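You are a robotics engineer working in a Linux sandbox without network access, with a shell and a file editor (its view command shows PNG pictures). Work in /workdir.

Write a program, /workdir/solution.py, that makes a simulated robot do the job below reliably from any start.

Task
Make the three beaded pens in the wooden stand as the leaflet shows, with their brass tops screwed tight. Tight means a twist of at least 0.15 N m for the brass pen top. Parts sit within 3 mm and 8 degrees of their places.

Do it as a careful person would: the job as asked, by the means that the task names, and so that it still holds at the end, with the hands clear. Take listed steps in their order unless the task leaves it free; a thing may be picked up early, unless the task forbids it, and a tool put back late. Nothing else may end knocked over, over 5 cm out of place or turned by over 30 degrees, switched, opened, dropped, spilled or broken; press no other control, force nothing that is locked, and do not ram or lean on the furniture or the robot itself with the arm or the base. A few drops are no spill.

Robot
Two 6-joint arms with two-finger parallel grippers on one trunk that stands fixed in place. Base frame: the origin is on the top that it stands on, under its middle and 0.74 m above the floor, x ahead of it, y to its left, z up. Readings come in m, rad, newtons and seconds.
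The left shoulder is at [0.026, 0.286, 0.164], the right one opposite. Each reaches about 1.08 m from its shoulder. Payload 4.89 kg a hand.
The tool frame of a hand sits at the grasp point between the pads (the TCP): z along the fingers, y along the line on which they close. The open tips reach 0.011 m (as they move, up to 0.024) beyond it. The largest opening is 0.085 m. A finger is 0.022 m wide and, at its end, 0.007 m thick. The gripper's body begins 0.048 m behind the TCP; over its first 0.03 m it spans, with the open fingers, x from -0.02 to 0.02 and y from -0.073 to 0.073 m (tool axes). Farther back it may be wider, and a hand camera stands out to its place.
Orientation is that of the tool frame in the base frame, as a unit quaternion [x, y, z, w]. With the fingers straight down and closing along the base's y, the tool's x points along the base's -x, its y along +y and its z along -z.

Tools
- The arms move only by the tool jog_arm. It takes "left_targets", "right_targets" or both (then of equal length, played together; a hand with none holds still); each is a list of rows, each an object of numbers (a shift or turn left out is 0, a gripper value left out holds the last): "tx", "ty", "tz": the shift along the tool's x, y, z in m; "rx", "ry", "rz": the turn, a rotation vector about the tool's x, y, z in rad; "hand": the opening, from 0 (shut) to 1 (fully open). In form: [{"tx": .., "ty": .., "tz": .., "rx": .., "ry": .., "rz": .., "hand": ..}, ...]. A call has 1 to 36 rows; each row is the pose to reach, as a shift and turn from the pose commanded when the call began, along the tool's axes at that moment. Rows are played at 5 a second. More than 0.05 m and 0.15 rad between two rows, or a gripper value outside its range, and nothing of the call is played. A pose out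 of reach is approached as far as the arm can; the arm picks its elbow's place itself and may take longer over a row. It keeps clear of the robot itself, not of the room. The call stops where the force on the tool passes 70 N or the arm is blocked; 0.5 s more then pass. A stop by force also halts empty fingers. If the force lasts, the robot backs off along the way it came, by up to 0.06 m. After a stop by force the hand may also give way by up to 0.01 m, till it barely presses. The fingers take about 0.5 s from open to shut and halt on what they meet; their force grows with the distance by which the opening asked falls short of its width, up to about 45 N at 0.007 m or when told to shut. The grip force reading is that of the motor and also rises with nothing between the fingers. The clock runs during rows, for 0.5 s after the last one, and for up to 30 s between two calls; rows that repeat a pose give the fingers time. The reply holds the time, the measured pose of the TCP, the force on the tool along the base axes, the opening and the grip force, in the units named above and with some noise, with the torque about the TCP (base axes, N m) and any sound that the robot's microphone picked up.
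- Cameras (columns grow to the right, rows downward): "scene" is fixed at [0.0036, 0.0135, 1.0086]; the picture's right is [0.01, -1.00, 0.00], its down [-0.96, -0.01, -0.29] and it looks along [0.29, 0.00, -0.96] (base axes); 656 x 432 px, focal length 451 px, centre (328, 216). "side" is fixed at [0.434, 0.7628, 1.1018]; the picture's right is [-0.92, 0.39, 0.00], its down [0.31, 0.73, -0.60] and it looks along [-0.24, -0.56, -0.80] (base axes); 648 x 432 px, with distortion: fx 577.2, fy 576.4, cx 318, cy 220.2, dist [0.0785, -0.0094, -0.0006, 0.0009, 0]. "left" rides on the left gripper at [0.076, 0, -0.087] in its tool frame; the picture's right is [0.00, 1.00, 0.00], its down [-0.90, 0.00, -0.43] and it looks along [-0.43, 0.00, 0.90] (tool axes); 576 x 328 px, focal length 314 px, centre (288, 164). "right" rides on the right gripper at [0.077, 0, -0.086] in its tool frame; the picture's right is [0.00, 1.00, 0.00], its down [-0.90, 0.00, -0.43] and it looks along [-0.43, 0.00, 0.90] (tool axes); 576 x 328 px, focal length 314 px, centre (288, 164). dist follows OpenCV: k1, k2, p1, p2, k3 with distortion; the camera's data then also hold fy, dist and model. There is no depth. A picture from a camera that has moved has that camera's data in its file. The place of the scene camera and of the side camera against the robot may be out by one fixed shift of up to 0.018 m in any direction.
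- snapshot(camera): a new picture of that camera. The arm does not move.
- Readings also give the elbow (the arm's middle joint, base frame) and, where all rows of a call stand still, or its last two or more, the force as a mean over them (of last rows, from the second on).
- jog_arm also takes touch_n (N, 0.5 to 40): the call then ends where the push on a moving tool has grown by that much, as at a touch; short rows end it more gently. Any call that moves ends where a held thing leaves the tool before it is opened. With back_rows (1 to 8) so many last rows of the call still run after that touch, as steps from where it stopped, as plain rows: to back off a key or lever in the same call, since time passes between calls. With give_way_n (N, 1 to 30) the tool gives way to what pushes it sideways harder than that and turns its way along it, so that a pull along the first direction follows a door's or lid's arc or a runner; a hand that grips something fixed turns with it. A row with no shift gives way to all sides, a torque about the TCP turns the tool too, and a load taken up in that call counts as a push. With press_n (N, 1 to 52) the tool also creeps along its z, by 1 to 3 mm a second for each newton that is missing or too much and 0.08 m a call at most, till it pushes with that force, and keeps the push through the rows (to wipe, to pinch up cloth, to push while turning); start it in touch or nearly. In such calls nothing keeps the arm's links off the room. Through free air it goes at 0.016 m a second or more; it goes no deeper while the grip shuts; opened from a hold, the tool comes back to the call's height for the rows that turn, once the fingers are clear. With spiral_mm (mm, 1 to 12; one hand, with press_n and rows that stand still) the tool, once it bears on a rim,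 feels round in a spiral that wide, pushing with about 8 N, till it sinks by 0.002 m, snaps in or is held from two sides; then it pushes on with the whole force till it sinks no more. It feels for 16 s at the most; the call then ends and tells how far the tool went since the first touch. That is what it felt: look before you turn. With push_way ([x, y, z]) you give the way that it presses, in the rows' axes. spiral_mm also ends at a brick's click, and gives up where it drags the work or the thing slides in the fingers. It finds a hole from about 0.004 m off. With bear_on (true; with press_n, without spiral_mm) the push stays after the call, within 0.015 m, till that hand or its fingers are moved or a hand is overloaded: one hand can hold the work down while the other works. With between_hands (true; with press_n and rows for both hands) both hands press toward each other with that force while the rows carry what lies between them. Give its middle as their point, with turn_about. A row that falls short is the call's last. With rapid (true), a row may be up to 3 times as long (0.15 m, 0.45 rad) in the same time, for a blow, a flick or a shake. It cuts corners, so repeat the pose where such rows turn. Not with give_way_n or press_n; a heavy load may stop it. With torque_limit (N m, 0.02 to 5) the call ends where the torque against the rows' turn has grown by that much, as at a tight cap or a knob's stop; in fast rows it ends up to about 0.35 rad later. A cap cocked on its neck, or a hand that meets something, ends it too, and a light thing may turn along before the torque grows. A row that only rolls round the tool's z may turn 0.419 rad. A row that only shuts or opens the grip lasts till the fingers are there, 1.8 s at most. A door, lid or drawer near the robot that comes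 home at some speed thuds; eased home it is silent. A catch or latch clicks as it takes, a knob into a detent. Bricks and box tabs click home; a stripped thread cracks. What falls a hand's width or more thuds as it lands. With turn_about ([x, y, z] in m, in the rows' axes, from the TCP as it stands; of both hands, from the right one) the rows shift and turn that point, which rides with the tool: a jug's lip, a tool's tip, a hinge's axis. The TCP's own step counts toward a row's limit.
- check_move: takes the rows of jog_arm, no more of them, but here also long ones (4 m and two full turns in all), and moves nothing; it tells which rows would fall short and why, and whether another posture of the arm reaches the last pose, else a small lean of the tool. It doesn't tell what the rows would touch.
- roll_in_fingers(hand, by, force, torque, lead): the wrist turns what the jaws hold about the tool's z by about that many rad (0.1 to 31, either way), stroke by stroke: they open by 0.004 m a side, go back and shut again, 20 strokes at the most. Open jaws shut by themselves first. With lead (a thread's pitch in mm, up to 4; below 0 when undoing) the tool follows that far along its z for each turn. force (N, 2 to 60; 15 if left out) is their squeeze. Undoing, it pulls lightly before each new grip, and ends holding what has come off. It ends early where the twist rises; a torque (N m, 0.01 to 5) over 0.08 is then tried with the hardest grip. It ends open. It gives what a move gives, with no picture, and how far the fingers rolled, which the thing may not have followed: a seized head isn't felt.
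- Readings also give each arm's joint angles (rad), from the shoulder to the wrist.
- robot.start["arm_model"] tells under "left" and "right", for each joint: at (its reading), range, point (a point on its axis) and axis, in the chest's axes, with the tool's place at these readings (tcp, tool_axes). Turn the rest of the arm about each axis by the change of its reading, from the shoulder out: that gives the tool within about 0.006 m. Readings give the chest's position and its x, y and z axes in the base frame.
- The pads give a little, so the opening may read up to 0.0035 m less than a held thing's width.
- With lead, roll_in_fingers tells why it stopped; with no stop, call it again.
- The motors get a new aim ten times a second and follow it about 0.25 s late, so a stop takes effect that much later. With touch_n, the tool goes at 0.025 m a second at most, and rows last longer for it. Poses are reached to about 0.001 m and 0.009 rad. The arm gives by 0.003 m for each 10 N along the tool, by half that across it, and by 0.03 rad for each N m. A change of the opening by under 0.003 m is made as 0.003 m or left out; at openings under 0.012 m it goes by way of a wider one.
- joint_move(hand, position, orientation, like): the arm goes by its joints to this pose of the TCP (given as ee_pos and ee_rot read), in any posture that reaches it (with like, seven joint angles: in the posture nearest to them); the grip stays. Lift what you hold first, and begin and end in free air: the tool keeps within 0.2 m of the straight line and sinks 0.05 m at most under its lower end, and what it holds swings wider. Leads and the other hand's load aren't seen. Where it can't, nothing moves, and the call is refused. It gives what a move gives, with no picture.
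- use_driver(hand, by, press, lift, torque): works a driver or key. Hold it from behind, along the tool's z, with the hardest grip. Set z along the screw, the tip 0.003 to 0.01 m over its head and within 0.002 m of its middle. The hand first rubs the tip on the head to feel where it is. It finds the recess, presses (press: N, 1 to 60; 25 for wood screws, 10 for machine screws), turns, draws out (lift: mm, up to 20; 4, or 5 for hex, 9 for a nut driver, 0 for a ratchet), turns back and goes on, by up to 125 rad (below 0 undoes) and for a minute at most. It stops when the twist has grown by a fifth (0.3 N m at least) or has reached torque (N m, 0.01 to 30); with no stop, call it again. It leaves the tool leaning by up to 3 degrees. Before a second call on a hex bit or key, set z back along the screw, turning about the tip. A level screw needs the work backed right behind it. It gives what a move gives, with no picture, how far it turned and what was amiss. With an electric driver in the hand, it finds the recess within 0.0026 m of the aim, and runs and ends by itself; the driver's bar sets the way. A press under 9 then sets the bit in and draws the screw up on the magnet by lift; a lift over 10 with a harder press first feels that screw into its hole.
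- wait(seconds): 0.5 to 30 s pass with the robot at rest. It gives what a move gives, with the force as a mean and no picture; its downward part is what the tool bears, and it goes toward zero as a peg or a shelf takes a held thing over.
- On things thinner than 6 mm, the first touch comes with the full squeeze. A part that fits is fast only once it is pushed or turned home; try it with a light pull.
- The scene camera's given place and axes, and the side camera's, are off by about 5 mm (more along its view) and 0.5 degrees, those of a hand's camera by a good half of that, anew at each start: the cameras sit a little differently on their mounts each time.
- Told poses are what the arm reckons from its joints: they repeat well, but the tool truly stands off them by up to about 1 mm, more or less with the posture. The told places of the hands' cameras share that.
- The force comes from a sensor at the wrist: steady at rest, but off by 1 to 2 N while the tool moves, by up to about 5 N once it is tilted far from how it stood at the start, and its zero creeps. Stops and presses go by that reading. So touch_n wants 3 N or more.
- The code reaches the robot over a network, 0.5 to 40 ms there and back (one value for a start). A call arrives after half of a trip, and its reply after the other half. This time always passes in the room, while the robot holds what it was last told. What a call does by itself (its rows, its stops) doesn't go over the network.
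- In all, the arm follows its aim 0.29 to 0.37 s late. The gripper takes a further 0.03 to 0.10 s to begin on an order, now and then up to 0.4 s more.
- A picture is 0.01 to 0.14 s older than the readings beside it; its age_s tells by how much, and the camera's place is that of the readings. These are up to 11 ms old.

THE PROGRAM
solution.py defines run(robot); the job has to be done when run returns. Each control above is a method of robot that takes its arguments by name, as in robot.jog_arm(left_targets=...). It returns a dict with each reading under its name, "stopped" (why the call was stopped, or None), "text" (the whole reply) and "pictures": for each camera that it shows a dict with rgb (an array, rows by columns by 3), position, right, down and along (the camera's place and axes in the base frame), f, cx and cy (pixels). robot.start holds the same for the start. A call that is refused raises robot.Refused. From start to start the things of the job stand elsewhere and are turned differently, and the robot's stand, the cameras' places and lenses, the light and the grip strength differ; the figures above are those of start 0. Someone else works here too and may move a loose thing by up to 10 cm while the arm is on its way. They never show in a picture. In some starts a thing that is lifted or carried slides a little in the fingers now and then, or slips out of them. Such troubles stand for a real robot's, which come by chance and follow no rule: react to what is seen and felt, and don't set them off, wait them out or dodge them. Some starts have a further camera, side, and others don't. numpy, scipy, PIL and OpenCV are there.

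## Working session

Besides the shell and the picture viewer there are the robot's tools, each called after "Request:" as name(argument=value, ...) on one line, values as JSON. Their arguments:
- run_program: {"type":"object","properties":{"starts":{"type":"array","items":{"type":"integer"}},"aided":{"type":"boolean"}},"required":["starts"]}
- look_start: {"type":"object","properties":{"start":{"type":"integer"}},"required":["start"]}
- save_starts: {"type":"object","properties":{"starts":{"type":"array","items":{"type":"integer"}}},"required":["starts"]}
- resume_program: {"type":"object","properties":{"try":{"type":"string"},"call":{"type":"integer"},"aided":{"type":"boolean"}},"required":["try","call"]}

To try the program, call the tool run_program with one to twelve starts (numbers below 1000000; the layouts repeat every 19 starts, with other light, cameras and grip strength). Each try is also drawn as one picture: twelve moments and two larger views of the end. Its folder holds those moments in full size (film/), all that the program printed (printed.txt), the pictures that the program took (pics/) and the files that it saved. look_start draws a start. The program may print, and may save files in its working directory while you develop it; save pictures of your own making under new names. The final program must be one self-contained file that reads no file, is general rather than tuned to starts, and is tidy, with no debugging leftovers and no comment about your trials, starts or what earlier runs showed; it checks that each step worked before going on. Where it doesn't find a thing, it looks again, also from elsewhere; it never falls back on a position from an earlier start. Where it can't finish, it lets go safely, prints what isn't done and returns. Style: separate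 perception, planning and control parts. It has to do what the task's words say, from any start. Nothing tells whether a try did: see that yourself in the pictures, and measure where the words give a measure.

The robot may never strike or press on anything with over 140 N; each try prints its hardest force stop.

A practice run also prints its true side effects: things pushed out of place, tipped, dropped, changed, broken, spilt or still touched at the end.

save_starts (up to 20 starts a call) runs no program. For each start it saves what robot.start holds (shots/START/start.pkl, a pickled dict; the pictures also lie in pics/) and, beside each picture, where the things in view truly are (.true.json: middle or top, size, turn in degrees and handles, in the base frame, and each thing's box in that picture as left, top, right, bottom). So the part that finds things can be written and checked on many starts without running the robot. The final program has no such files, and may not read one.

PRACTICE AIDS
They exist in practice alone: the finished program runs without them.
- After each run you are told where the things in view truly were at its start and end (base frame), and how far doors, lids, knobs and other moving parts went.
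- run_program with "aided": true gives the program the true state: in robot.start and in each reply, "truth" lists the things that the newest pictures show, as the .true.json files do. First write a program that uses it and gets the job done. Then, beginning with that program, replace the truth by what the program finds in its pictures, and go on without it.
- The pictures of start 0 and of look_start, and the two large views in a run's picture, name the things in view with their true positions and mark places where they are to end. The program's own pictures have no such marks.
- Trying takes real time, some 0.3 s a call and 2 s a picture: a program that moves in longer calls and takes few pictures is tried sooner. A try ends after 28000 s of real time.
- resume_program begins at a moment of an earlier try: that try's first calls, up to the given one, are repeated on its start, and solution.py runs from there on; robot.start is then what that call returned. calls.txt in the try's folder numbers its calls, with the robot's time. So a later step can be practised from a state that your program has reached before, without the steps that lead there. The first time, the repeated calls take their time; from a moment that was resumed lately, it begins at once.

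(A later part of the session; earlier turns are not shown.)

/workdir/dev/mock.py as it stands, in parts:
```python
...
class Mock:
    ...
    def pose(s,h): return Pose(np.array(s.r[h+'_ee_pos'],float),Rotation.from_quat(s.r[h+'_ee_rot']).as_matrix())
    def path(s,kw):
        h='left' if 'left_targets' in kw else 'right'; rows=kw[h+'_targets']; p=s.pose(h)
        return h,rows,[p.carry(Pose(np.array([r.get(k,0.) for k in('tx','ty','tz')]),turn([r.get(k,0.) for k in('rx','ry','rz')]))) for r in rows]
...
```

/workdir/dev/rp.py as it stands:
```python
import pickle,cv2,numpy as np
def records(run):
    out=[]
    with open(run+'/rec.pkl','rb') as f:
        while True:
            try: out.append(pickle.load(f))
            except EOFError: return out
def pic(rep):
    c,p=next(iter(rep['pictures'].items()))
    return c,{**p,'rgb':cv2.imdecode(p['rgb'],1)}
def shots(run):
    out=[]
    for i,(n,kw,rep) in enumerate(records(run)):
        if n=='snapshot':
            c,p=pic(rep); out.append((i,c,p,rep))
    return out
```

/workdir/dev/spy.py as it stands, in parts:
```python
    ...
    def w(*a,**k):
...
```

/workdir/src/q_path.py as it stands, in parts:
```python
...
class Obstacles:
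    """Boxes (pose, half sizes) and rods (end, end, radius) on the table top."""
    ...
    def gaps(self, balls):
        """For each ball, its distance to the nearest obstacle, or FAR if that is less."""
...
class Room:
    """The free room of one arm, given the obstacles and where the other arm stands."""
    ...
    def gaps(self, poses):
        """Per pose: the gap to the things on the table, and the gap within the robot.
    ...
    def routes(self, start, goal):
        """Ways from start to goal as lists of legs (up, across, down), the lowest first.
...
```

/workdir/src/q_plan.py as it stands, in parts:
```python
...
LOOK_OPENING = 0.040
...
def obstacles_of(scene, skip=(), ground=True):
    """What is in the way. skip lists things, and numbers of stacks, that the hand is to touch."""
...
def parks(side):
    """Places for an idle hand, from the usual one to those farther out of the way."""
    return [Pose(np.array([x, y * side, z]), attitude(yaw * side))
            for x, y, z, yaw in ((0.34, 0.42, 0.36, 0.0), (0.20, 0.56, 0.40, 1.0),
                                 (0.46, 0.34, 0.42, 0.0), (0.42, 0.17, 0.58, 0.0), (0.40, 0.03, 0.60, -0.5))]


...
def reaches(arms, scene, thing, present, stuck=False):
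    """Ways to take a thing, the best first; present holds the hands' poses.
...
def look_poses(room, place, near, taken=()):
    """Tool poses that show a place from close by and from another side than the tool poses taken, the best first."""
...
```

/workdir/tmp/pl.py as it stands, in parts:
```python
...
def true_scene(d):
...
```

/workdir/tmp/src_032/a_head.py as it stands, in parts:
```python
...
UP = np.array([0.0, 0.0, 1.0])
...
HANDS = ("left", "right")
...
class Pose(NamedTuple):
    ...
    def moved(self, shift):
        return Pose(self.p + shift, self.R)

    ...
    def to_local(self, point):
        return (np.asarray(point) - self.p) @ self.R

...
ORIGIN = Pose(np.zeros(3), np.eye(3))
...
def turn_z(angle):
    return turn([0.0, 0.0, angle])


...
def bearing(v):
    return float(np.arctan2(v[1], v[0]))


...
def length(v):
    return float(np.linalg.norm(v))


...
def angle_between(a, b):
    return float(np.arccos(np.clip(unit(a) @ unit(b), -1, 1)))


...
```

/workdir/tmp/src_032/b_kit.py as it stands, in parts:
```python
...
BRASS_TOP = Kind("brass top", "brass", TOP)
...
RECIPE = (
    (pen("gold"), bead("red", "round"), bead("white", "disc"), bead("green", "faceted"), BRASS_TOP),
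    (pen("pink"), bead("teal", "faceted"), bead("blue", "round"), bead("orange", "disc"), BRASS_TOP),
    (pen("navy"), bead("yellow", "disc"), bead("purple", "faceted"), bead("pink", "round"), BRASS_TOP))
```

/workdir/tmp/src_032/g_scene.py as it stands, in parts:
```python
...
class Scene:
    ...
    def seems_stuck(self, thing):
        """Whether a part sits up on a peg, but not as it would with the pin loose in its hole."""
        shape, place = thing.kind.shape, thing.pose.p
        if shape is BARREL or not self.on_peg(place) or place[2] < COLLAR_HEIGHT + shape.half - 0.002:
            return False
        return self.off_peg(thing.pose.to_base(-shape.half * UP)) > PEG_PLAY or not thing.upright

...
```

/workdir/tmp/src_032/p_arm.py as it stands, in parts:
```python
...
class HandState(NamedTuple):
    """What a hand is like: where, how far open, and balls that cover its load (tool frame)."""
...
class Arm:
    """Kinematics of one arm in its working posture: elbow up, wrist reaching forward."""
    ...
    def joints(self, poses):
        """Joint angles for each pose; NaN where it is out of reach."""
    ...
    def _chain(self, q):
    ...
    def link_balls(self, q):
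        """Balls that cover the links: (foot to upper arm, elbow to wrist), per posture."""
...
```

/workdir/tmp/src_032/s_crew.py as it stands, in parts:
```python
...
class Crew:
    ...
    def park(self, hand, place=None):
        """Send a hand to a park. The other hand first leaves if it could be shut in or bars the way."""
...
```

```bash
cd /workdir; cat tmp/mockA.txt tmp/mockB.txt
```

```text
0 calls 584 pics 132 t 766 no 2 cpu 55 s5.8 s1.3 D+ s5.8 D+
2 calls 623 pics 136 t 845 no 8 cpu 57 sd15 D+ s5.8 s5.0 s5.8
4 calls 617 pics 136 t 824 no 4 cpu 62 D+ sd156 D+ D++ s5.8 s5.8 s5.8
6 calls 641 pics 134 t 818 no 16 cpu 54 P D++ P D++ P D++ P D++ P D+ sd5 s5.8 s5.8 s5.8
7 calls 662 pics 134 t 849 no 26 cpu 60 P D++ P D++ P D++ P D++ P D++ P sd9 s5.8 s5.0 s5.8
8 calls 589 pics 132 t 753 no 18 cpu 59 s5.8 s5.0 D++ s4.7
10 calls 596 pics 132 t 789 no 8 cpu 53 D+ s5.8 s5.8 s4.7
12 calls 598 pics 132 t 803 no 10 cpu 53 D+ D+ s4.7 s5.8 s5.8
14 calls 577 pics 132 t 767 no 0 cpu 46 D+ s5.8 s5.8 s5.8
1 calls 580 pics 132 t 747 no 4 cpu 59 D++ s5.8 s5.8 s5.8
3 calls 634 pics 140 t 822 no 10 cpu 72 D+ D+ sd91 sd10 s5.5 s5.8 D++ s5.2
5 calls 622 pics 136 t 882 no 0 cpu 57 D+ D+ D+ sd4 D+ s5.8 s5.8 s5.8
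9 calls 611 pics 136 t 806 no 8 cpu 50 D+ D+ sd8 D+ s5.8 s5.8 s4.7
11 calls 738 pics 134 t 956 no 44 cpu 72 P D P D+ sd5 D+ D+ P D++ P D++ P D++ P D++ P D++ P D++ P D++ P D++ P D++ P D++ P D++ P D++ P D++ [no hand can take the brass top@572] s5.8 s5.8 s5.8
13 calls 623 pics 140 t 814 no 2 cpu 63 sd108 sd18 s5.8 s5.5 s5.8
15 calls 575 pics 132 t 731 no 10 cpu 50 s5.8 s4.7 s5.8
Gave up: the fingers missed the gold pen.
Not done: tighten the top of the gold pen; tighten the top of the pink pen; tighten the top of the navy pen; straighten the gold pen; straighten the pink pen; straighten the navy pen; check the beads of the gold pen; check the beads of the pink pen; check the beads of the navy pen.
16 calls 1001 pics 240 t 1347 no 14 cpu 69 D+ D+ D D+ D+ D D [the left arm has no clear way@391] D+ D+ D+ [the brass top was not found@456] D+ [the fingers missed the gold pen@499] [the fingers missed the gold pen@537] D+ [the fingers missed the gold pen@605] D+ [the fingers missed the gold pen@673] D+ [the fingers missed the gold pen@757] D+ [the fingers missed the gold pen@845] D+ [the fingers missed the gold pen@929] D+ [the fingers missed the gold pen@997]
17 calls 560 pics 132 t 731 no 0 cpu 47 s5.8 s5.8 s5.8
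18 calls 583 pics 132 t 748 no 8 cpu 49 s5.8 s5.8 s4.7
```

```bash
cd /workdir; (OMP_NUM_THREADS=1 python3 dev/mock.py 16 -v > tmp/m16.txt 2>&1 & OMP_NUM_THREADS=1 python3 dev/mock.py 11 -v > tmp/m11.txt 2>&1; wait); awk '$1>=370 && $1<=505' tmp/m16.txt | cut -c1-70 | paste - - | column -t -s$'\t' | head -50; echo; awk '$1>=425 && $1<=520' tmp/m11.txt | cut -c1-70 | paste - - | column -t -s$'\t' | head -40
```

```text
bash: column: command not found
bash: column: command not found
```

```bash
cd /workdir; awk '$1>=370 && $1<=505' tmp/m16.txt | tr -s ' ' | paste - - | head -50; echo; awk '$1>=425 && $1<=500' tmp/m11.txt | tr -s ' ' | paste - - | head -30
```

```text
 370 right 1 [215. 225. 34.] yaw 21 18	 372 right 7 [215. 225. 74.] yaw 21 18
 374 right 28 [ 340. -420. 360.] yaw -0 18	 376 left 12 [340. 420. 360.] yaw 0 40
 378 right 15 [256. -53. 233.] yaw 75 18	 381 right 17 [256. -53. 191.] yaw 0 18
 383 right 4 [256. -53. 180.] yaw 0 18	 384 right 4 [256. -53. 173.] yaw 0 18
 385 right 17 [256. -53. 144.] yaw 0 18	 386 right 1 [256. -53. 144.] yaw 0 27
 387 right 8 [256. -53. 209.] yaw 0 27	 390 right 21 [ 200. -560. 400.] yaw -57 27
 391 right 1 [ 200. -560. 400.] yaw -57 40	 393 right 17 [ 420. -170. 580.] yaw 0 40
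 395 left 28 [ 229. -270. 68.] yaw -90 40	 398 left 34 [ 229. -270. 68.] yaw 90 40
 401 left 4 [ 229. -270. 74.] yaw 92 40	 403 left 2 [ 229. -270. 68.] yaw 92 24
 404 left 12 [ 229. -270. 34.] yaw 92 24	 405 left 1 [ 229. -270. 34.] yaw 92 16
 407 left 7 [ 229. -270. 74.] yaw 92 16	 409 left 29 [340. 420. 360.] yaw -0 16
 411 right 12 [ 340. -420. 360.] yaw 0 40	 413 left 18 [133. -11. 195.] yaw -90 16
 416 left 34 [133. -11. 191.] yaw 90 16	 418 left 4 [133. -11. 180.] yaw 90 16
 419 left 4 [133. -11. 173.] yaw 90 16	 420 left 10 [133. -11. 166.] yaw 90 16
 421 left 1 [133. -11. 166.] yaw 90 25	 422 left 6 [133. -11. 209.] yaw 90 25
 425 right 12 [ 420. -170. 580.] yaw 0 40	 427 left 9 [ 163. -189. 69.] yaw 90 25
 428 left 1 [ 163. -189. 69.] yaw 90 40	 431 left 24 [ 163. -189. 69.] yaw -30 40
 434 left 27 [ 155. -196. 75.] yaw 157 40	 436 left 2 [ 156. -196. 69.] yaw 157 24
 437 left 12 [ 164. -193. 37.] yaw 157 24	 438 left 1 [ 164. -193. 37.] yaw 157 16
 440 left 7 [ 155. -196. 75.] yaw 157 16	 442 left 31 [340. 420. 360.] yaw -0 16
 444 right 12 [ 340. -420. 360.] yaw 0 40	 446 left 18 [195. -32. 233.] yaw -90 16
 449 left 19 [201. -32. 192.] yaw 180 16	 451 left 4 [201. -32. 181.] yaw 180 16
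 452 left 4 [201. -32. 174.] yaw 180 16	 453 left 10 [201. -32. 166.] yaw 180 16
 454 left 1 [201. -32. 166.] yaw 180 25	 455 left 6 [201. -32. 210.] yaw 180 25
 458 left 28 [340. 420. 360.] yaw -0 25	 459 left 1 [340. 420. 360.] yaw -0 40
 461 right 17 [ 329. -380. 320.] yaw -104 40	 462 right 1 [ 329. -380. 320.] yaw -104 85
 465 right 8 [ 329. -200. 320.] yaw -104 85	 468 right 8 [329. -20. 320.] yaw -104 85
 471 right 17 [ 340. -420. 360.] yaw -0 40	 473 left 17 [329. 380. 320.] yaw 104 40
 474 left 1 [329. 380. 320.] yaw 104 85	 477 left 8 [329. 200. 320.] yaw 104 85
 480 left 8 [329. 20. 320.] yaw 104 85	 483 left 17 [340. 420. 360.] yaw -0 40
 485 right 15 [256. -53. 195.] yaw 75 40	 488 right 12 [256. -53. 195.] yaw 15 40
 491 right 15 [ 340. -420. 360.] yaw -0 40	 495 left 32 [158. 39. 94.] yaw -116 28
 497 left 4 [154. 31. 89.] yaw -116 28	 498 left 13 [139. -0. 71.] yaw -116 28
 499 left 1 [139. -0. 71.] yaw -116 0	 500 left 8 [162. 47. 99.] yaw -116 0
 502 left 21 [340. 420. 360.] yaw 0 0	 503 left 1 [340. 420. 360.] yaw 0 40
 505 right 13 [ 320. -380. 320.] yaw -74 40	

 426 left 23 [375. 108. 249.] yaw -153 16	 427 left 23 [340. 420. 360.] yaw 0 16
 429 right 12 [ 340. -420. 360.] yaw -0 40	 431 left 21 [ 342. -158. 195.] yaw -75 16
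 434 left 24 [ 342. -158. 191.] yaw 180 16	 436 left 4 [ 342. -158. 180.] yaw 180 16
 437 left 4 [ 342. -158. 173.] yaw 180 16	 438 left 10 [ 342. -158. 166.] yaw 180 16
 439 left 1 [ 342. -158. 166.] yaw 180 25	 440 left 6 [ 342. -158. 209.] yaw 180 25
 443 left 28 [340. 420. 360.] yaw 0 25	 444 left 1 [340. 420. 360.] yaw 0 40
 446 right 12 [ 307. -284. 73.] yaw 30 40	 449 right 12 [ 307. -284. 73.] yaw 90 40
 452 right 21 [ 356. -313. 72.] yaw -30 40	 453 right 1 [ 356. -313. 72.] yaw -30 0
 454 right 11 [ 356. -313. 32.] yaw -30 0	 455 right 6 [ 356. -313. 32.] yaw -30 0
 459 right 8 [ 356. -313. 92.] yaw -30 0	 461 right 4 [ 356. -313. 72.] yaw -30 0
 462 right 1 [ 356. -313. 72.] yaw -30 0	 463 right 11 [ 356. -313. 32.] yaw -30 0
 464 right 6 [ 356. -313. 32.] yaw -30 0	 469 right 8 [ 356. -313. 92.] yaw -30 0
 471 right 4 [ 356. -313. 72.] yaw -30 0	 472 right 1 [ 356. -313. 72.] yaw -30 0
 473 right 11 [ 356. -313. 32.] yaw -30 0	 474 right 6 [ 356. -313. 32.] yaw -30 0
 479 right 8 [ 356. -313. 92.] yaw -30 0	 481 right 4 [ 356. -313. 72.] yaw -30 0
 482 right 1 [ 356. -313. 72.] yaw -30 0	 483 right 11 [ 356. -313. 32.] yaw -30 0
 484 right 6 [ 356. -313. 32.] yaw -30 0	 489 right 8 [ 356. -313. 92.] yaw -30 0
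 491 right 4 [ 356. -313. 72.] yaw -30 0	 492 right 1 [ 356. -313. 72.] yaw -30 0
 493 right 11 [ 356. -313. 32.] yaw -30 0	 494 right 6 [ 356. -313. 32.] yaw -30 0
 499 right 8 [ 356. -313. 92.] yaw -30 0	
```

```bash
cd /workdir; cat > tmp/dbg11.py <<'EOF'
import sys,time; sys.path.insert(0,'/workdir/tmp'); sys.path.insert(0,'/workdir/dev')
import lib, pl
from lib import *
k=11; d=pl.D[k]; d['k']=k; w=pl.true_scene(d); arms={h:Arm(h,d['start']) for h in HANDS}
w.loose=[t for t in w.loose if t.kind is BRASS_TOP]; w.stacks=[list(p[:4]) for p in RECIPE]
th=min(w.loose,key=lambda t:length(t.pose.p[:2]-[.307,-.284])); print(th.pose.p,w.seems_stuck(th),w.boards[0].pose.p,np.degrees(bearing(w.boards[0].pose.R[:,0])))
present={h:parks(arms[h].side)[0] for h in HANDS}
t0=time.time(); ways=reaches(arms,w,th,present,True); print(len(ways),time.time()-t0)
seen=[]
for way in ways:
    if any(way.park is s for s in seen): continue
    seen.append(way.park); h=way.hand
    room=Room(arms,h,HandState(ORIGIN,LOOK_OPENING),HandState(way.park,0.),obstacles_of(w,[th]))
    g=way.grasp; goal=g.pose.moved(g.back)
    r=next(room.routes(present[h],goal),None)
    print(h,'press',(way.park.p*1000).round(),'yaw %.0f'%np.degrees(bearing(-way.park.R[:,0])),'pitch %.0f'%np.degrees(angle_between(way.park.R[:,2],-UP)),'n',sum(x.park is way.park for x in ways),'gaps',(1000*room.gaps([g.pose,goal])[1]).round(),'route',r and [(1000*room.gaps(l)[1].min()).round() for l in r])
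    if len(seen)>14: break
print()
k=16; d=pl.D[k]; d['k']=k; w=pl.true_scene(d); arms={h:Arm(h,d['start']) for h in HANDS}
w.loose=[t for t in w.loose if t.kind is BRASS_TOP]; w.stacks=[list(p[:4]) for p in RECIPE]
for th in w.loose:
  for m in (0,.022):
    Room.HOUSING_MARGIN=m; s=''
    for h in HANDS:
      for j,pk in enumerate(parks(-arms[h].side)):
        room=Room(arms,h,HandState(ORIGIN,LOOK_OPENING),HandState(pk,LOOK_OPENING),obstacles_of(w)); st=parks(arms[h].side)[0]
        L=look_poses(room,th.pose.p,st); s+=' %s%d:%d/%d'%(h[0],j,len(L),sum(next(room.routes(st,g),None) is not None for g in L[:16]))
    ways=reaches(arms,w,th,{h:parks(arms[h].side)[0] for h in HANDS})
    print((th.pose.p*1000).round(),m,s,'|',len(ways),ways and (ways[0].hand,ways[0].park.p))
EOF
OMP_NUM_THREADS=1 python3 tmp/dbg11.py
```

```text
[ 0.3 -0.3  0. ] True [ 0.4 -0.3  0. ] -0.0012993029525647994
25 3.9468698501586914
left press [ 356. -313.   32.] yaw -30 pitch 52 n 10 gaps [ 7. 14.] route [np.float64(14.0), np.float64(13.0)]
left press [ 352. -310.   34.] yaw 150 pitch 40 n 12 gaps [ 0. 11.] route [np.float64(11.0)]
left press [ 319. -330.   32.] yaw -75 pitch 52 n 1 gaps [1. 9.] route [np.float64(15.0), np.float64(9.0)]
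left press [ 297. -334.   34.] yaw 104 pitch 40 n 2 gaps [-1. 13.] route [np.float64(13.0)]

[  55. -232.    8.] 0  l0:0/0 l1:40/0 l2:0/0 l3:0/0 l4:0/0 r0:10/10 r1:10/10 r2:10/10 r3:10/10 r4:10/10 | 162 ('right', array([0.3, 0.4, 0.4]))
[  55. -232.    8.] 0.022  l0:0/0 l1:40/0 l2:0/0 l3:0/0 l4:0/0 r0:0/0 r1:0/0 r2:0/0 r3:0/0 r4:0/0 | 148 ('right', array([0.3, 0.4, 0.4]))
[ 229. -270.   16.] 0  l0:66/10 l1:0/0 l2:173/11 l3:216/0 l4:205/0 r0:207/16 r1:207/16 r2:207/16 r3:207/16 r4:207/16 | 152 ('left', array([ 0.4, -0.2,  0.6]))
[ 229. -270.   16.] 0.022  l0:66/10 l1:0/0 l2:173/11 l3:216/0 l4:205/0 r0:207/16 r1:207/16 r2:207/16 r3:207/16 r4:207/16 | 145 ('left', array([ 0.4, -0.2,  0.6]))
[ 163. -189.   17.] 0  l0:55/16 l1:0/0 l2:94/16 l3:251/16 l4:206/16 r0:270/16 r1:270/16 r2:270/16 r3:270/16 r4:270/16 | 135 ('left', array([ 0.4, -0.2,  0.6]))
[ 163. -189.   17.] 0.022  l0:55/16 l1:0/0 l2:94/16 l3:251/16 l4:206/16 r0:252/16 r1:252/16 r2:252/16 r3:252/16 r4:252/16 | 128 ('left', array([ 0.4, -0.2,  0.6]))
```

```bash
cd /workdir; cat > tmp/dbg6.py <<'EOF'
import sys,time; sys.path.insert(0,'/workdir/tmp'); sys.path.insert(0,'/workdir/dev')
import lib, pl
from lib import *
np.set_printoptions(precision=1,suppress=True)
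for run in ('032_start6','032_start25'):
    R=records('runs/'+run); st=R[0][2]; arms={h:Arm(h,st) for h in HANDS}; A=arms['right']
    T=[t for t in st['truth'] if 'stand' in t['name']][0]; print({k:T[k] for k in T if k!='box'})
    stand=Pose(np.array([*T['centre'][:2],0]),turn_z(np.radians(T['yaw']))); 
    ob=Obstacles(boxes=[(stand,np.array([.1,.035,.04]))]); ob.FAR=.2
    for n in (39,40,53,60,67,74,81,88):
        if n>=len(R) or 'right_joint angles' not in R[n][2]: continue
        r=R[n][2]; q=np.array(r['right_joint angles'])[[0,1,3,4,5,6]][None]
        P=Pose(np.array(r['right_ee_pos']),Rotation.from_quat(r['right_ee_rot']).as_matrix())
        inner,outer=A.link_balls(q); g=ob.gaps(outer)[0]; k=g.argmin()
        inward,elbow,end,axis=A._chain(q)
        print(n,'q',np.degrees(q[0]),'dq %.3f'%np.abs(A.joints([P])-q).max(),'ball',k,1000*outer[0,k],'local',1000*stand.to_local(outer[0,k,:3]),'gap %.1f'%(1000*g[k]),'end',1000*stand.to_local(end[0]),'in',10*inward[0]@stand.R,'ax',10*axis[0]@stand.R)
print(A.insets,A.upper,A.fore,A.wrist,A.tool,A.base)
EOF
OMP_NUM_THREADS=1 python3 tmp/dbg6.py; ls runs/032_start6 runs/032_start6/film
```

```text
{'name': 'wooden pen stand', 'centre': [0.337, -0.026, 0.02], 'size': [0.2, 0.07, 0.04], 'yaw': 55.0, 'tilt': 0, 'foot_top_z': [0.0, 0.04]}
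39 q [ 49.7  43.7 115.2 207.7  70.  163.6] dq 0.001 ball 13 [341.3 -88.7 105.4  48. ] local [-48.8 -39.5 105.4] gap 17.5 end [-48.8 -39.5 105.4] in [ 0.9 10.   0. ] ax [ 6.6 -0.6  7.5]
40 q [ 49.7  43.9 115.2 208.6  69.9 163.6] dq 0.001 ball 13 [341.2 -88.8 104.1  48. ] local [-49.  -39.5 104.1] gap 16.2 end [-49.  -39.5 104.1] in [ 0.9 10.   0. ] ax [ 6.5 -0.6  7.6]
53 q [ 49.7  42.2 115.4 207.4  70.  163.5] dq 0.002 ball 13 [341.5 -88.4 116.3  48. ] local [-48.5 -39.5 116.3] gap 28.4 end [-48.5 -39.5 116.3] in [ 0.9 10.   0. ] ax [ 6.4 -0.6  7.6]
60 q [ 49.7  42.2 115.4 207.8  70.  163.5] dq 0.001 ball 13 [341.5 -88.4 116.3  48. ] local [-48.5 -39.5 116.3] gap 28.4 end [-48.5 -39.5 116.3] in [ 0.9 10.   0. ] ax [ 6.4 -0.6  7.7]
67 q [ 49.7  42.2 115.3 208.3  70.  163.4] dq 0.002 ball 13 [342.  -87.9 116.6  48. ] local [-47.8 -39.6 116.6] gap 28.7 end [-47.8 -39.6 116.6] in [ 0.9 10.   0. ] ax [ 6.3 -0.6  7.8]
74 q [ 49.7  42.2 115.3 208.7  70.1 163.4] dq 0.001 ball 13 [342.  -87.9 116.6  48. ] local [-47.8 -39.6 116.6] gap 28.7 end [-47.8 -39.6 116.6] in [ 0.9 10.   0. ] ax [ 6.2 -0.6  7.8]
81 q [ 49.6  42.2 115.3 209.2  70.1 163.3] dq 0.001 ball 13 [342.3 -88.2 116.6  48. ] local [-47.9 -40.  116.6] gap 28.7 end [-47.9 -40.  116.6] in [ 0.9 10.   0. ] ax [ 6.2 -0.6  7.8]
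88 q [ 49.6  42.3 115.2 209.6  70.1 163.3] dq 0.002 ball 13 [342.5 -87.9 116.3  48. ] local [-47.5 -40.1 116.3] gap 28.4 end [-47.5 -40.1 116.3] in [ 0.9 10.   0. ] ax [ 6.1 -0.6  7.9]
{'name': 'wooden pen stand', 'centre': [0.337, -0.026, 0.02], 'size': [0.2, 0.07, 0.04], 'yaw': 55.0, 'tilt': 0, 'foot_top_z': [0.0, 0.04]}
39 q [ 49.8  43.8 115.2 208.1  70.4 164.1] dq 0.002 ball 13 [340.7 -88.  105.   48. ] local [-48.7 -38.6 105. ] gap 17.1 end [-48.7 -38.6 105. ] in [ 0.9 10.   0. ] ax [ 6.5 -0.6  7.6]
40 q [ 49.9  43.9 115.2 208.6  70.5 164. ] dq 0.001 ball 13 [339.9 -87.6 104.1  48. ] local [-48.7 -37.7 104.1] gap 16.2 end [-48.7 -37.7 104.1] in [ 0.9 10.   0. ] ax [ 6.5 -0.6  7.6]
53 q [ 49.8  42.2 115.4 207.4  70.5 163.9] dq 0.003 ball 13 [340.9 -87.8 116.3  48. ] local [-48.4 -38.6 116.3] gap 28.4 end [-48.4 -38.6 116.3] in [ 0.9 10.   0. ] ax [ 6.4 -0.6  7.6]
60 q [ 49.8  42.3 115.3 208.   70.5 163.8] dq 0.001 ball 13 [341.3 -87.2 116.2  48. ] local [-47.7 -38.7 116.2] gap 28.3 end [-47.7 -38.7 116.2] in [ 0.9 10.   0. ] ax [ 6.3 -0.6  7.7]
67 q [ 49.8  42.3 115.3 208.   70.5 163.8] dq 0.001 ball 13 [341.3 -87.2 116.2  48. ] local [-47.7 -38.7 116.2] gap 28.3 end [-47.7 -38.7 116.2] in [ 0.9 10.   0. ] ax [ 6.3 -0.6  7.7]
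74 q [-28.6 -33.9 111.3  77.4  90.  -28.5] dq 0.001 ball 0 [ -82.2 -185.2  516.7   66. ] local [-370.9  252.   516.7] gap 200.0 end [-465.3 -143.5  602.2] in [9.9 1.1 0. ] ax [ 1.1 -9.9  0. ]
[0.  0.1 0.1 0.  0.  0.1 0.1] 0.42508044674032425 0.3919759286550263 0.09989255739274507 0.2421 [ 0.1 -0.4  0.2]
runs/032_start6:
calls.txt
film
film.png
log.txt
pics
printed.txt
rec.pkl
solution.py

runs/032_start6/film:
00_0s.png
01_12s.png
02_59s.png
03_77s.png
04_97s.png
05_111s.png
06_132s.png
07_147s.png
08_172s.png
09_193s.png
10_230s.png
11_249s.png
```

View /workdir/runs/032_start6/film/05_111s.png

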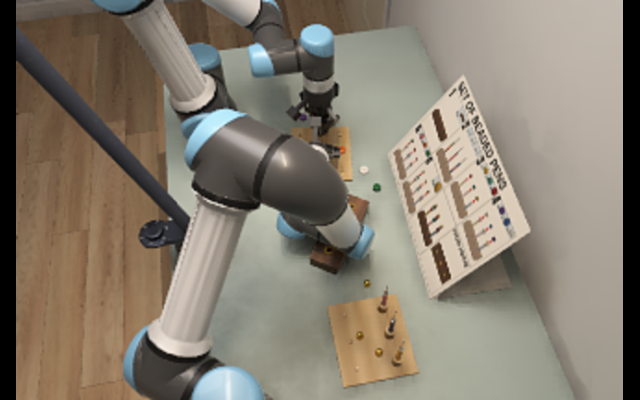

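```bash
cd /workdir; dev/C 032_start6 36 42 | cut -c1-420; dev/C 032_start6 53 53 | cut -c1-420; python3 - <<'EOF'
import sys; sys.path.insert(0,'/workdir/dev')
from rp import *
R=records('/workdir/runs/032_start6')
for n in (39,40,53,60): print(n,R[n][2]['text'][-500:],'\n')
EOF
```

```text
#36 check_move {'right_targets': "36 rows last {'tx': 0.0179, 'ty': 0.6543, 'tz': 0.3315, 'rx': -0.812, 'ry': 0.6374, 'rz': 1.6873}"}
    every row is in reach
#37 jog_arm {'right_targets': "29 rows last {'tx': 0.0176, 'ty': 0.6541, 'tz': 0.2865, 'rx': -0.812, 'ry': 0.6374, 'rz': 1.6873}"}
   t 86.9 [0.3239, 0.2345, 0.0737] F [-0.8, 1.3, 1.2] T [-0.23, 0.08, -0.06] o 0.0395
#38 jog_arm {'right_targets': '1 rows last {}'}
   t 88.2 [0.3239, 0.2345, 0.0737] F [-1.0, 0.9, 1.7] T [-0.24, 0.07, -0.08] o 0.0
#39 jog_arm {'right_targets': "22 rows last {'tx': -0.0393, 'ty': 0.0055, 'tz': 0.0309}", 'touch_n': 5.0}
   t 92.3 [0.3297, 0.2326, 0.0313] F [-1.0, 1.5, 1.6] T [-0.2, 0.05, -0.1] o 0.0
    stopped in row 18 (right hand): the force on the tool changed by as much as was asked; the commanded pose now lies on the row's line, as far along as the tool got
#40 jog_arm {'right_targets': '6 rows last {}', 'press_n': 45.0, 'push_way': [-0.7857476222218449, 0.0033559226838586476, 0.6185381249006865], 'bear_on': True}
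   t 93.4 [0.3299, 0.2329, 0.0324] F [-0.8, 1.4, 0.8] T [-0.18, 0.04, -0.1] o 0.0
    the right forearm leant on something, up to 68 N | hardest press of base, trunk or arm so far: 67 N | stops so far: 1 | stopped in row 4 (right hand): the arm was blocked (forearm on something outside); the commanded pose is now the measured one
#41 check_move {'left_targets': "24 rows last {'tx': -0.0047, 'ty': -0.1313, 'tz': 0.3271, 'rx': -0.002, 'ry': -0.0005, 'rz': -0.5236}"}
    every row is in reach
#42 jog_arm {'left_targets': "12 rows last {'tx': -0.0047, 'ty': -0.1314, 'tz': 0.2855, 'rx': -0.002, 'ry': -0.0005, 'rz': -0.5236}"}
   t 96.4 [0.3442, 0.2884, 0.0742] F [0.1, 0.3, 0.3] T [-0.03, 0.01, -0.01] o 0.0405
    the right forearm leant on something, up to 19 N | hardest press of base, trunk or arm so far: 67 N | stops so far: 1
#53 jog_arm {'right_targets': '6 rows last {}', 'press_n': 45.0, 'push_way': [-0.7912086373107737, -0.0012224119528281285, 0.6115450906955644], 'bear_on': True}
   t 112.3 [0.3305, 0.2334, 0.0459] F [-1.1, 2.0, 0.5] T [-0.2, 0.02, -0.15] o 0.0
    the right forearm leant on something, up to 70 N | hardest press of base, trunk or arm so far: 67 N | stops so far: 2 | stopped in row 3 (right hand): the arm was blocked (forearm on something outside); the commanded pose is now the measured one
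39 que: [-0.2, 0.05, -0.1]
right_opening: 0.0
right_finger_force: 34.1
right_joint angles: [0.867, 0.763, 0.0, 2.011, 3.625, 1.222, 2.855]
right_elbow: [0.2449, -0.192, 0.471]
right joints allow a turn about the tool's z of: [0.175, -5.76]
chest position: [0.0001, 0.0, 0.164]
chest axes: [[1.0, 0.0, 0.0], [0.0, 1.0, 0.0], [0.0, 0.0, 1.0]]
stopped in row 18 (right hand): the force on the tool changed by as much as was asked; the commanded pose now lies on the row's line, as far along as the tool got 

40 867, 0.766, 0.0, 2.011, 3.641, 1.22, 2.855]
right_elbow: [0.246, -0.1911, 0.4699]
right joints allow a turn about the tool's z of: [0.175, -5.76]
the right forearm leant on something, up to 68 N
chest position: [0.0001, 0.0, 0.164]
chest axes: [[1.0, 0.0, 0.0002], [0.0, 1.0, -0.0001], [-0.0002, 0.0001, 1.0]]
hardest press of base, trunk or arm so far: 67 N
stops so far: 1
stopped in row 4 (right hand): the arm was blocked (forearm on something outside); the commanded pose is now the measured one 

53 oint angles: [0.867, 0.737, 0.0, 2.014, 3.62, 1.222, 2.854]
right_elbow: [0.24, -0.1979, 0.479]
right joints allow a turn about the tool's z of: [0.175, -5.76]
the right forearm leant on something, up to 70 N
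chest position: [0.0001, 0.0, 0.164]
chest axes: [[1.0, 0.0, 0.0], [0.0, 1.0, 0.0], [0.0, 0.0, 1.0]]
hardest press of base, trunk or arm so far: 67 N
stops so far: 2
stopped in row 3 (right hand): the arm was blocked (forearm on something outside); the commanded pose is now the measured one 

60 t angles: [0.867, 0.737, 0.0, 2.014, 3.627, 1.222, 2.854]
right_elbow: [0.2391, -0.1981, 0.479]
right joints allow a turn about the tool's z of: [0.175, -5.76]
the right forearm leant on something, up to 71 N
chest position: [0.0001, 0.0, 0.164]
chest axes: [[1.0, 0.0, 0.0], [0.0, 1.0, 0.0], [0.0, 0.0, 1.0]]
hardest press of base, trunk or arm so far: 68 N
stops so far: 3
stopped in row 5 (right hand): the arm was blocked (forearm on something outside); the commanded pose is now the measured one 
```

```bash
cd /workdir; cat > tmp/dbg16.py <<'EOF'
import sys,time; sys.path.insert(0,'/workdir/tmp'); sys.path.insert(0,'/workdir/dev')
import lib, pl
from lib import *
np.set_printoptions(precision=0,suppress=True)
k=16; d=pl.D[k]; d['k']=k; w=pl.true_scene(d); arms={h:Arm(h,d['start']) for h in HANDS}
w.loose=[t for t in w.loose if t.kind is BRASS_TOP]; w.stacks=[list(p[:4]) for p in RECIPE]
th=w.loose[0]; Room.HOUSING_MARGIN=0; h='right'; pk=parks(1)[0]; ob=obstacles_of(w)
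room=Room(arms,h,HandState(ORIGIN,LOOK_OPENING),HandState(pk,LOOK_OPENING),ob); st=parks(-1)[0]
for P in look_poses(room,th.pose.p,st):
    q=arms[h].joints([P]); inner,outer=arms[h].link_balls(q); g=ob.gaps(outer)[0]; j=g.argmin()
    b=outer[0,j]; which=[(i,round(1000*float(Obstacles(boxes=[x]).gaps(b[None])[0]))) for i,x in enumerate(ob.boxes)]
    print(1000*P.p,'yaw %.0f'%np.degrees(bearing(-P.R[:,0])),'ball',j,1000*b,'gap %.1f'%(1000*g[j]),min(which,key=lambda x:x[1]),'robot %.0f'%(1000*room.gaps([P])[1][0]))
print(w.leaflet.p,arms[h].base*1000)
ways=reaches(arms,w,th,{h:parks(arms[h].side)[0] for h in HANDS})
for way in ways[:60:6]:
    P=way.grasp.pose; q=arms[way.hand].joints([P]); inner,outer=arms[way.hand].link_balls(q); g=ob.gaps(outer)[0]; j=g.argmin()
    print(way.hand,1000*P.p,'yaw %.0f'%np.degrees(bearing(-P.R[:,0])),'pitch %.0f'%np.degrees(angle_between(P.R[:,2],-UP)),'ball',j,1000*outer[0,j],'gap %.1f'%(1000*g[j]))
EOF
OMP_NUM_THREADS=1 python3 tmp/dbg16.py; grep -n "brass top" runs/024_start16/log.txt | cut -c1-150 | head -20
```

```text
[  65. -193.   60.] yaw -105 ball 2 [ -93. -620.  506.   66.] gap 14.2 (3, 14) robot 24
[  75. -197.   60.] yaw -120 ball 2 [-109. -617.  500.   66.] gap 16.9 (3, 17) robot 22
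[  94. -242.  208.] yaw 165 ball 2 [-251. -611.  382.   66.] gap 23.2 (3, 23) robot 29
[  90. -212.   60.] yaw -150 ball 2 [-155. -616.  474.   66.] gap 18.4 (3, 18) robot 17
[  94. -222.   60.] yaw -165 ball 2 [-183. -615.  453.   66.] gap 19.0 (3, 19) robot 14
[  65. -193.   60.] yaw 75 ball 2 [ -93. -620.  506.   66.] gap 14.2 (3, 14) robot 16
[  94. -242.  208.] yaw -15 ball 2 [-251. -611.  382.   66.] gap 23.2 (3, 23) robot 29
[  90. -252.  208.] yaw 150 ball 2 [-271. -599.  362.   66.] gap 35.4 (3, 35) robot 13
[  95. -232.   60.] yaw 180 ball 2 [-215. -613.  424.   66.] gap 20.9 (3, 21) robot 10
[  90. -252.  208.] yaw -30 ball 2 [-271. -599.  362.   66.] gap 35.4 (3, 35) robot 13
[0. 0. 0.] [  60. -420.  164.]
right [  54. -226.   27.] yaw 95 pitch 17 ball 0 [-127. -480.  565.   66.] gap 60.0
right [  53. -227.   27.] yaw -70 pitch 17 ball 0 [-123. -494.  565.   66.] gap 60.0
right [  53. -227.   27.] yaw -70 pitch 17 ball 0 [-123. -494.  565.   66.] gap 60.0
right [  54. -226.   27.] yaw 95 pitch 17 ball 0 [-127. -480.  565.   66.] gap 60.0
right [  57. -227.   27.] yaw -115 pitch 17 ball 0 [-144. -460.  559.   66.] gap 60.0
right [  56. -226.   27.] yaw -100 pitch 17 ball 0 [-134. -469.  563.   66.] gap 60.0
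right [  53. -227.   27.] yaw -70 pitch 17 ball 0 [-123. -494.  565.   66.] gap 60.0
right [  56. -226.   27.] yaw 80 pitch 17 ball 0 [-134. -469.  563.   66.] gap 60.0
right [  52. -227.   27.] yaw -55 pitch 17 ball 0 [-120. -510.  563.   66.] gap 60.0
right [  47. -225.   27.] yaw 140 pitch 30 ball 0 [ -84. -472.  583.   66.] gap 60.0
2:  #25 t30 take_in 6 views; gold pen [240.0 -296.0], red round bead [200.0 280.0], white disc bead [254.0 220.0], green faceted bead [94.0 270.0], br
5:  #31 t57 study_part brass top n2 [237.9 -319.4 19.0] tilt 0.2 sup 0.02 hits 1 ERR[8.9 -49.4 3.0] ttilt 0
6:  #31 t57 study_part brass top n2 [229.3 -270.3 16.4] tilt 3.0 sup 0.76 hits 45 ERR[0.3 -0.3 0.4] ttilt 0
29:  #83 t138 study_part brass top n2 [229.3 -270.0 16.1] tilt 4.0 sup 0.85 hits 54 ERR[0.3 0.0 0.1] ttilt 0
164:  #364 t633 reaches brass top 334 left cost 0.7
165:  #373 t646 study_part brass top n2 [163.4 -189.6 16.5] tilt 13.9 sup 0.82 hits 57 ERR[0.4 -0.6 -0.5] ttilt 14
166:  #373 t646 reaches brass top 296 left cost 0.6
175:  #396 t685 study_last brass top n1 [133.1 -10.8 152.1] tilt 0.0 sup 0.89 hits 31 ERR[-0.9 0.2 3.1] ttilt 1
176:  #396 t685 add DONE brass top cpu 80
177:  #396 t685 reaches brass top 192 right cost 2.1
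178:  #406 t706 study_part brass top n2 [55.1 -231.9 7.6] tilt 2.0 sup 0.83 hits 48 ERR[0.1 0.1 -0.4] ttilt 0
179:  #406 t706 reaches brass top 168 right cost 2.1
188:  #425 t734 study_last brass top n1 [195.0 -32.9 148.2] tilt 0.0 sup 0.91 hits 32 ERR[0.0 -0.9 -0.8] ttilt 0
189:  #425 t734 add DONE brass top cpu 85
190:  #425 t734 reaches brass top 86 left cost 1.3
192:  #434 t756 study_part brass top n2 [232.3 -316.3 16.3] tilt 0.5 sup 0.08 hits 6 ERR[3.3 -46.3 0.3] ttilt 0
193:  #434 t756 reaches brass top 205 left cost 0.7
194:  #440 t768 study_part brass top n2 [229.2 -270.1 16.0] tilt 2.6 sup 0.89 hits 63 ERR[0.2 -0.1 0.0] ttilt 0
195:  #440 t768 reaches brass top 150 left cost 0.4
205:  #463 t807 study_last brass top n1 [256.2 -53.1 148.4] tilt 0.0 sup 0.92 hits 31 ERR[0.2 -0.1 -0.6] ttilt 0
```

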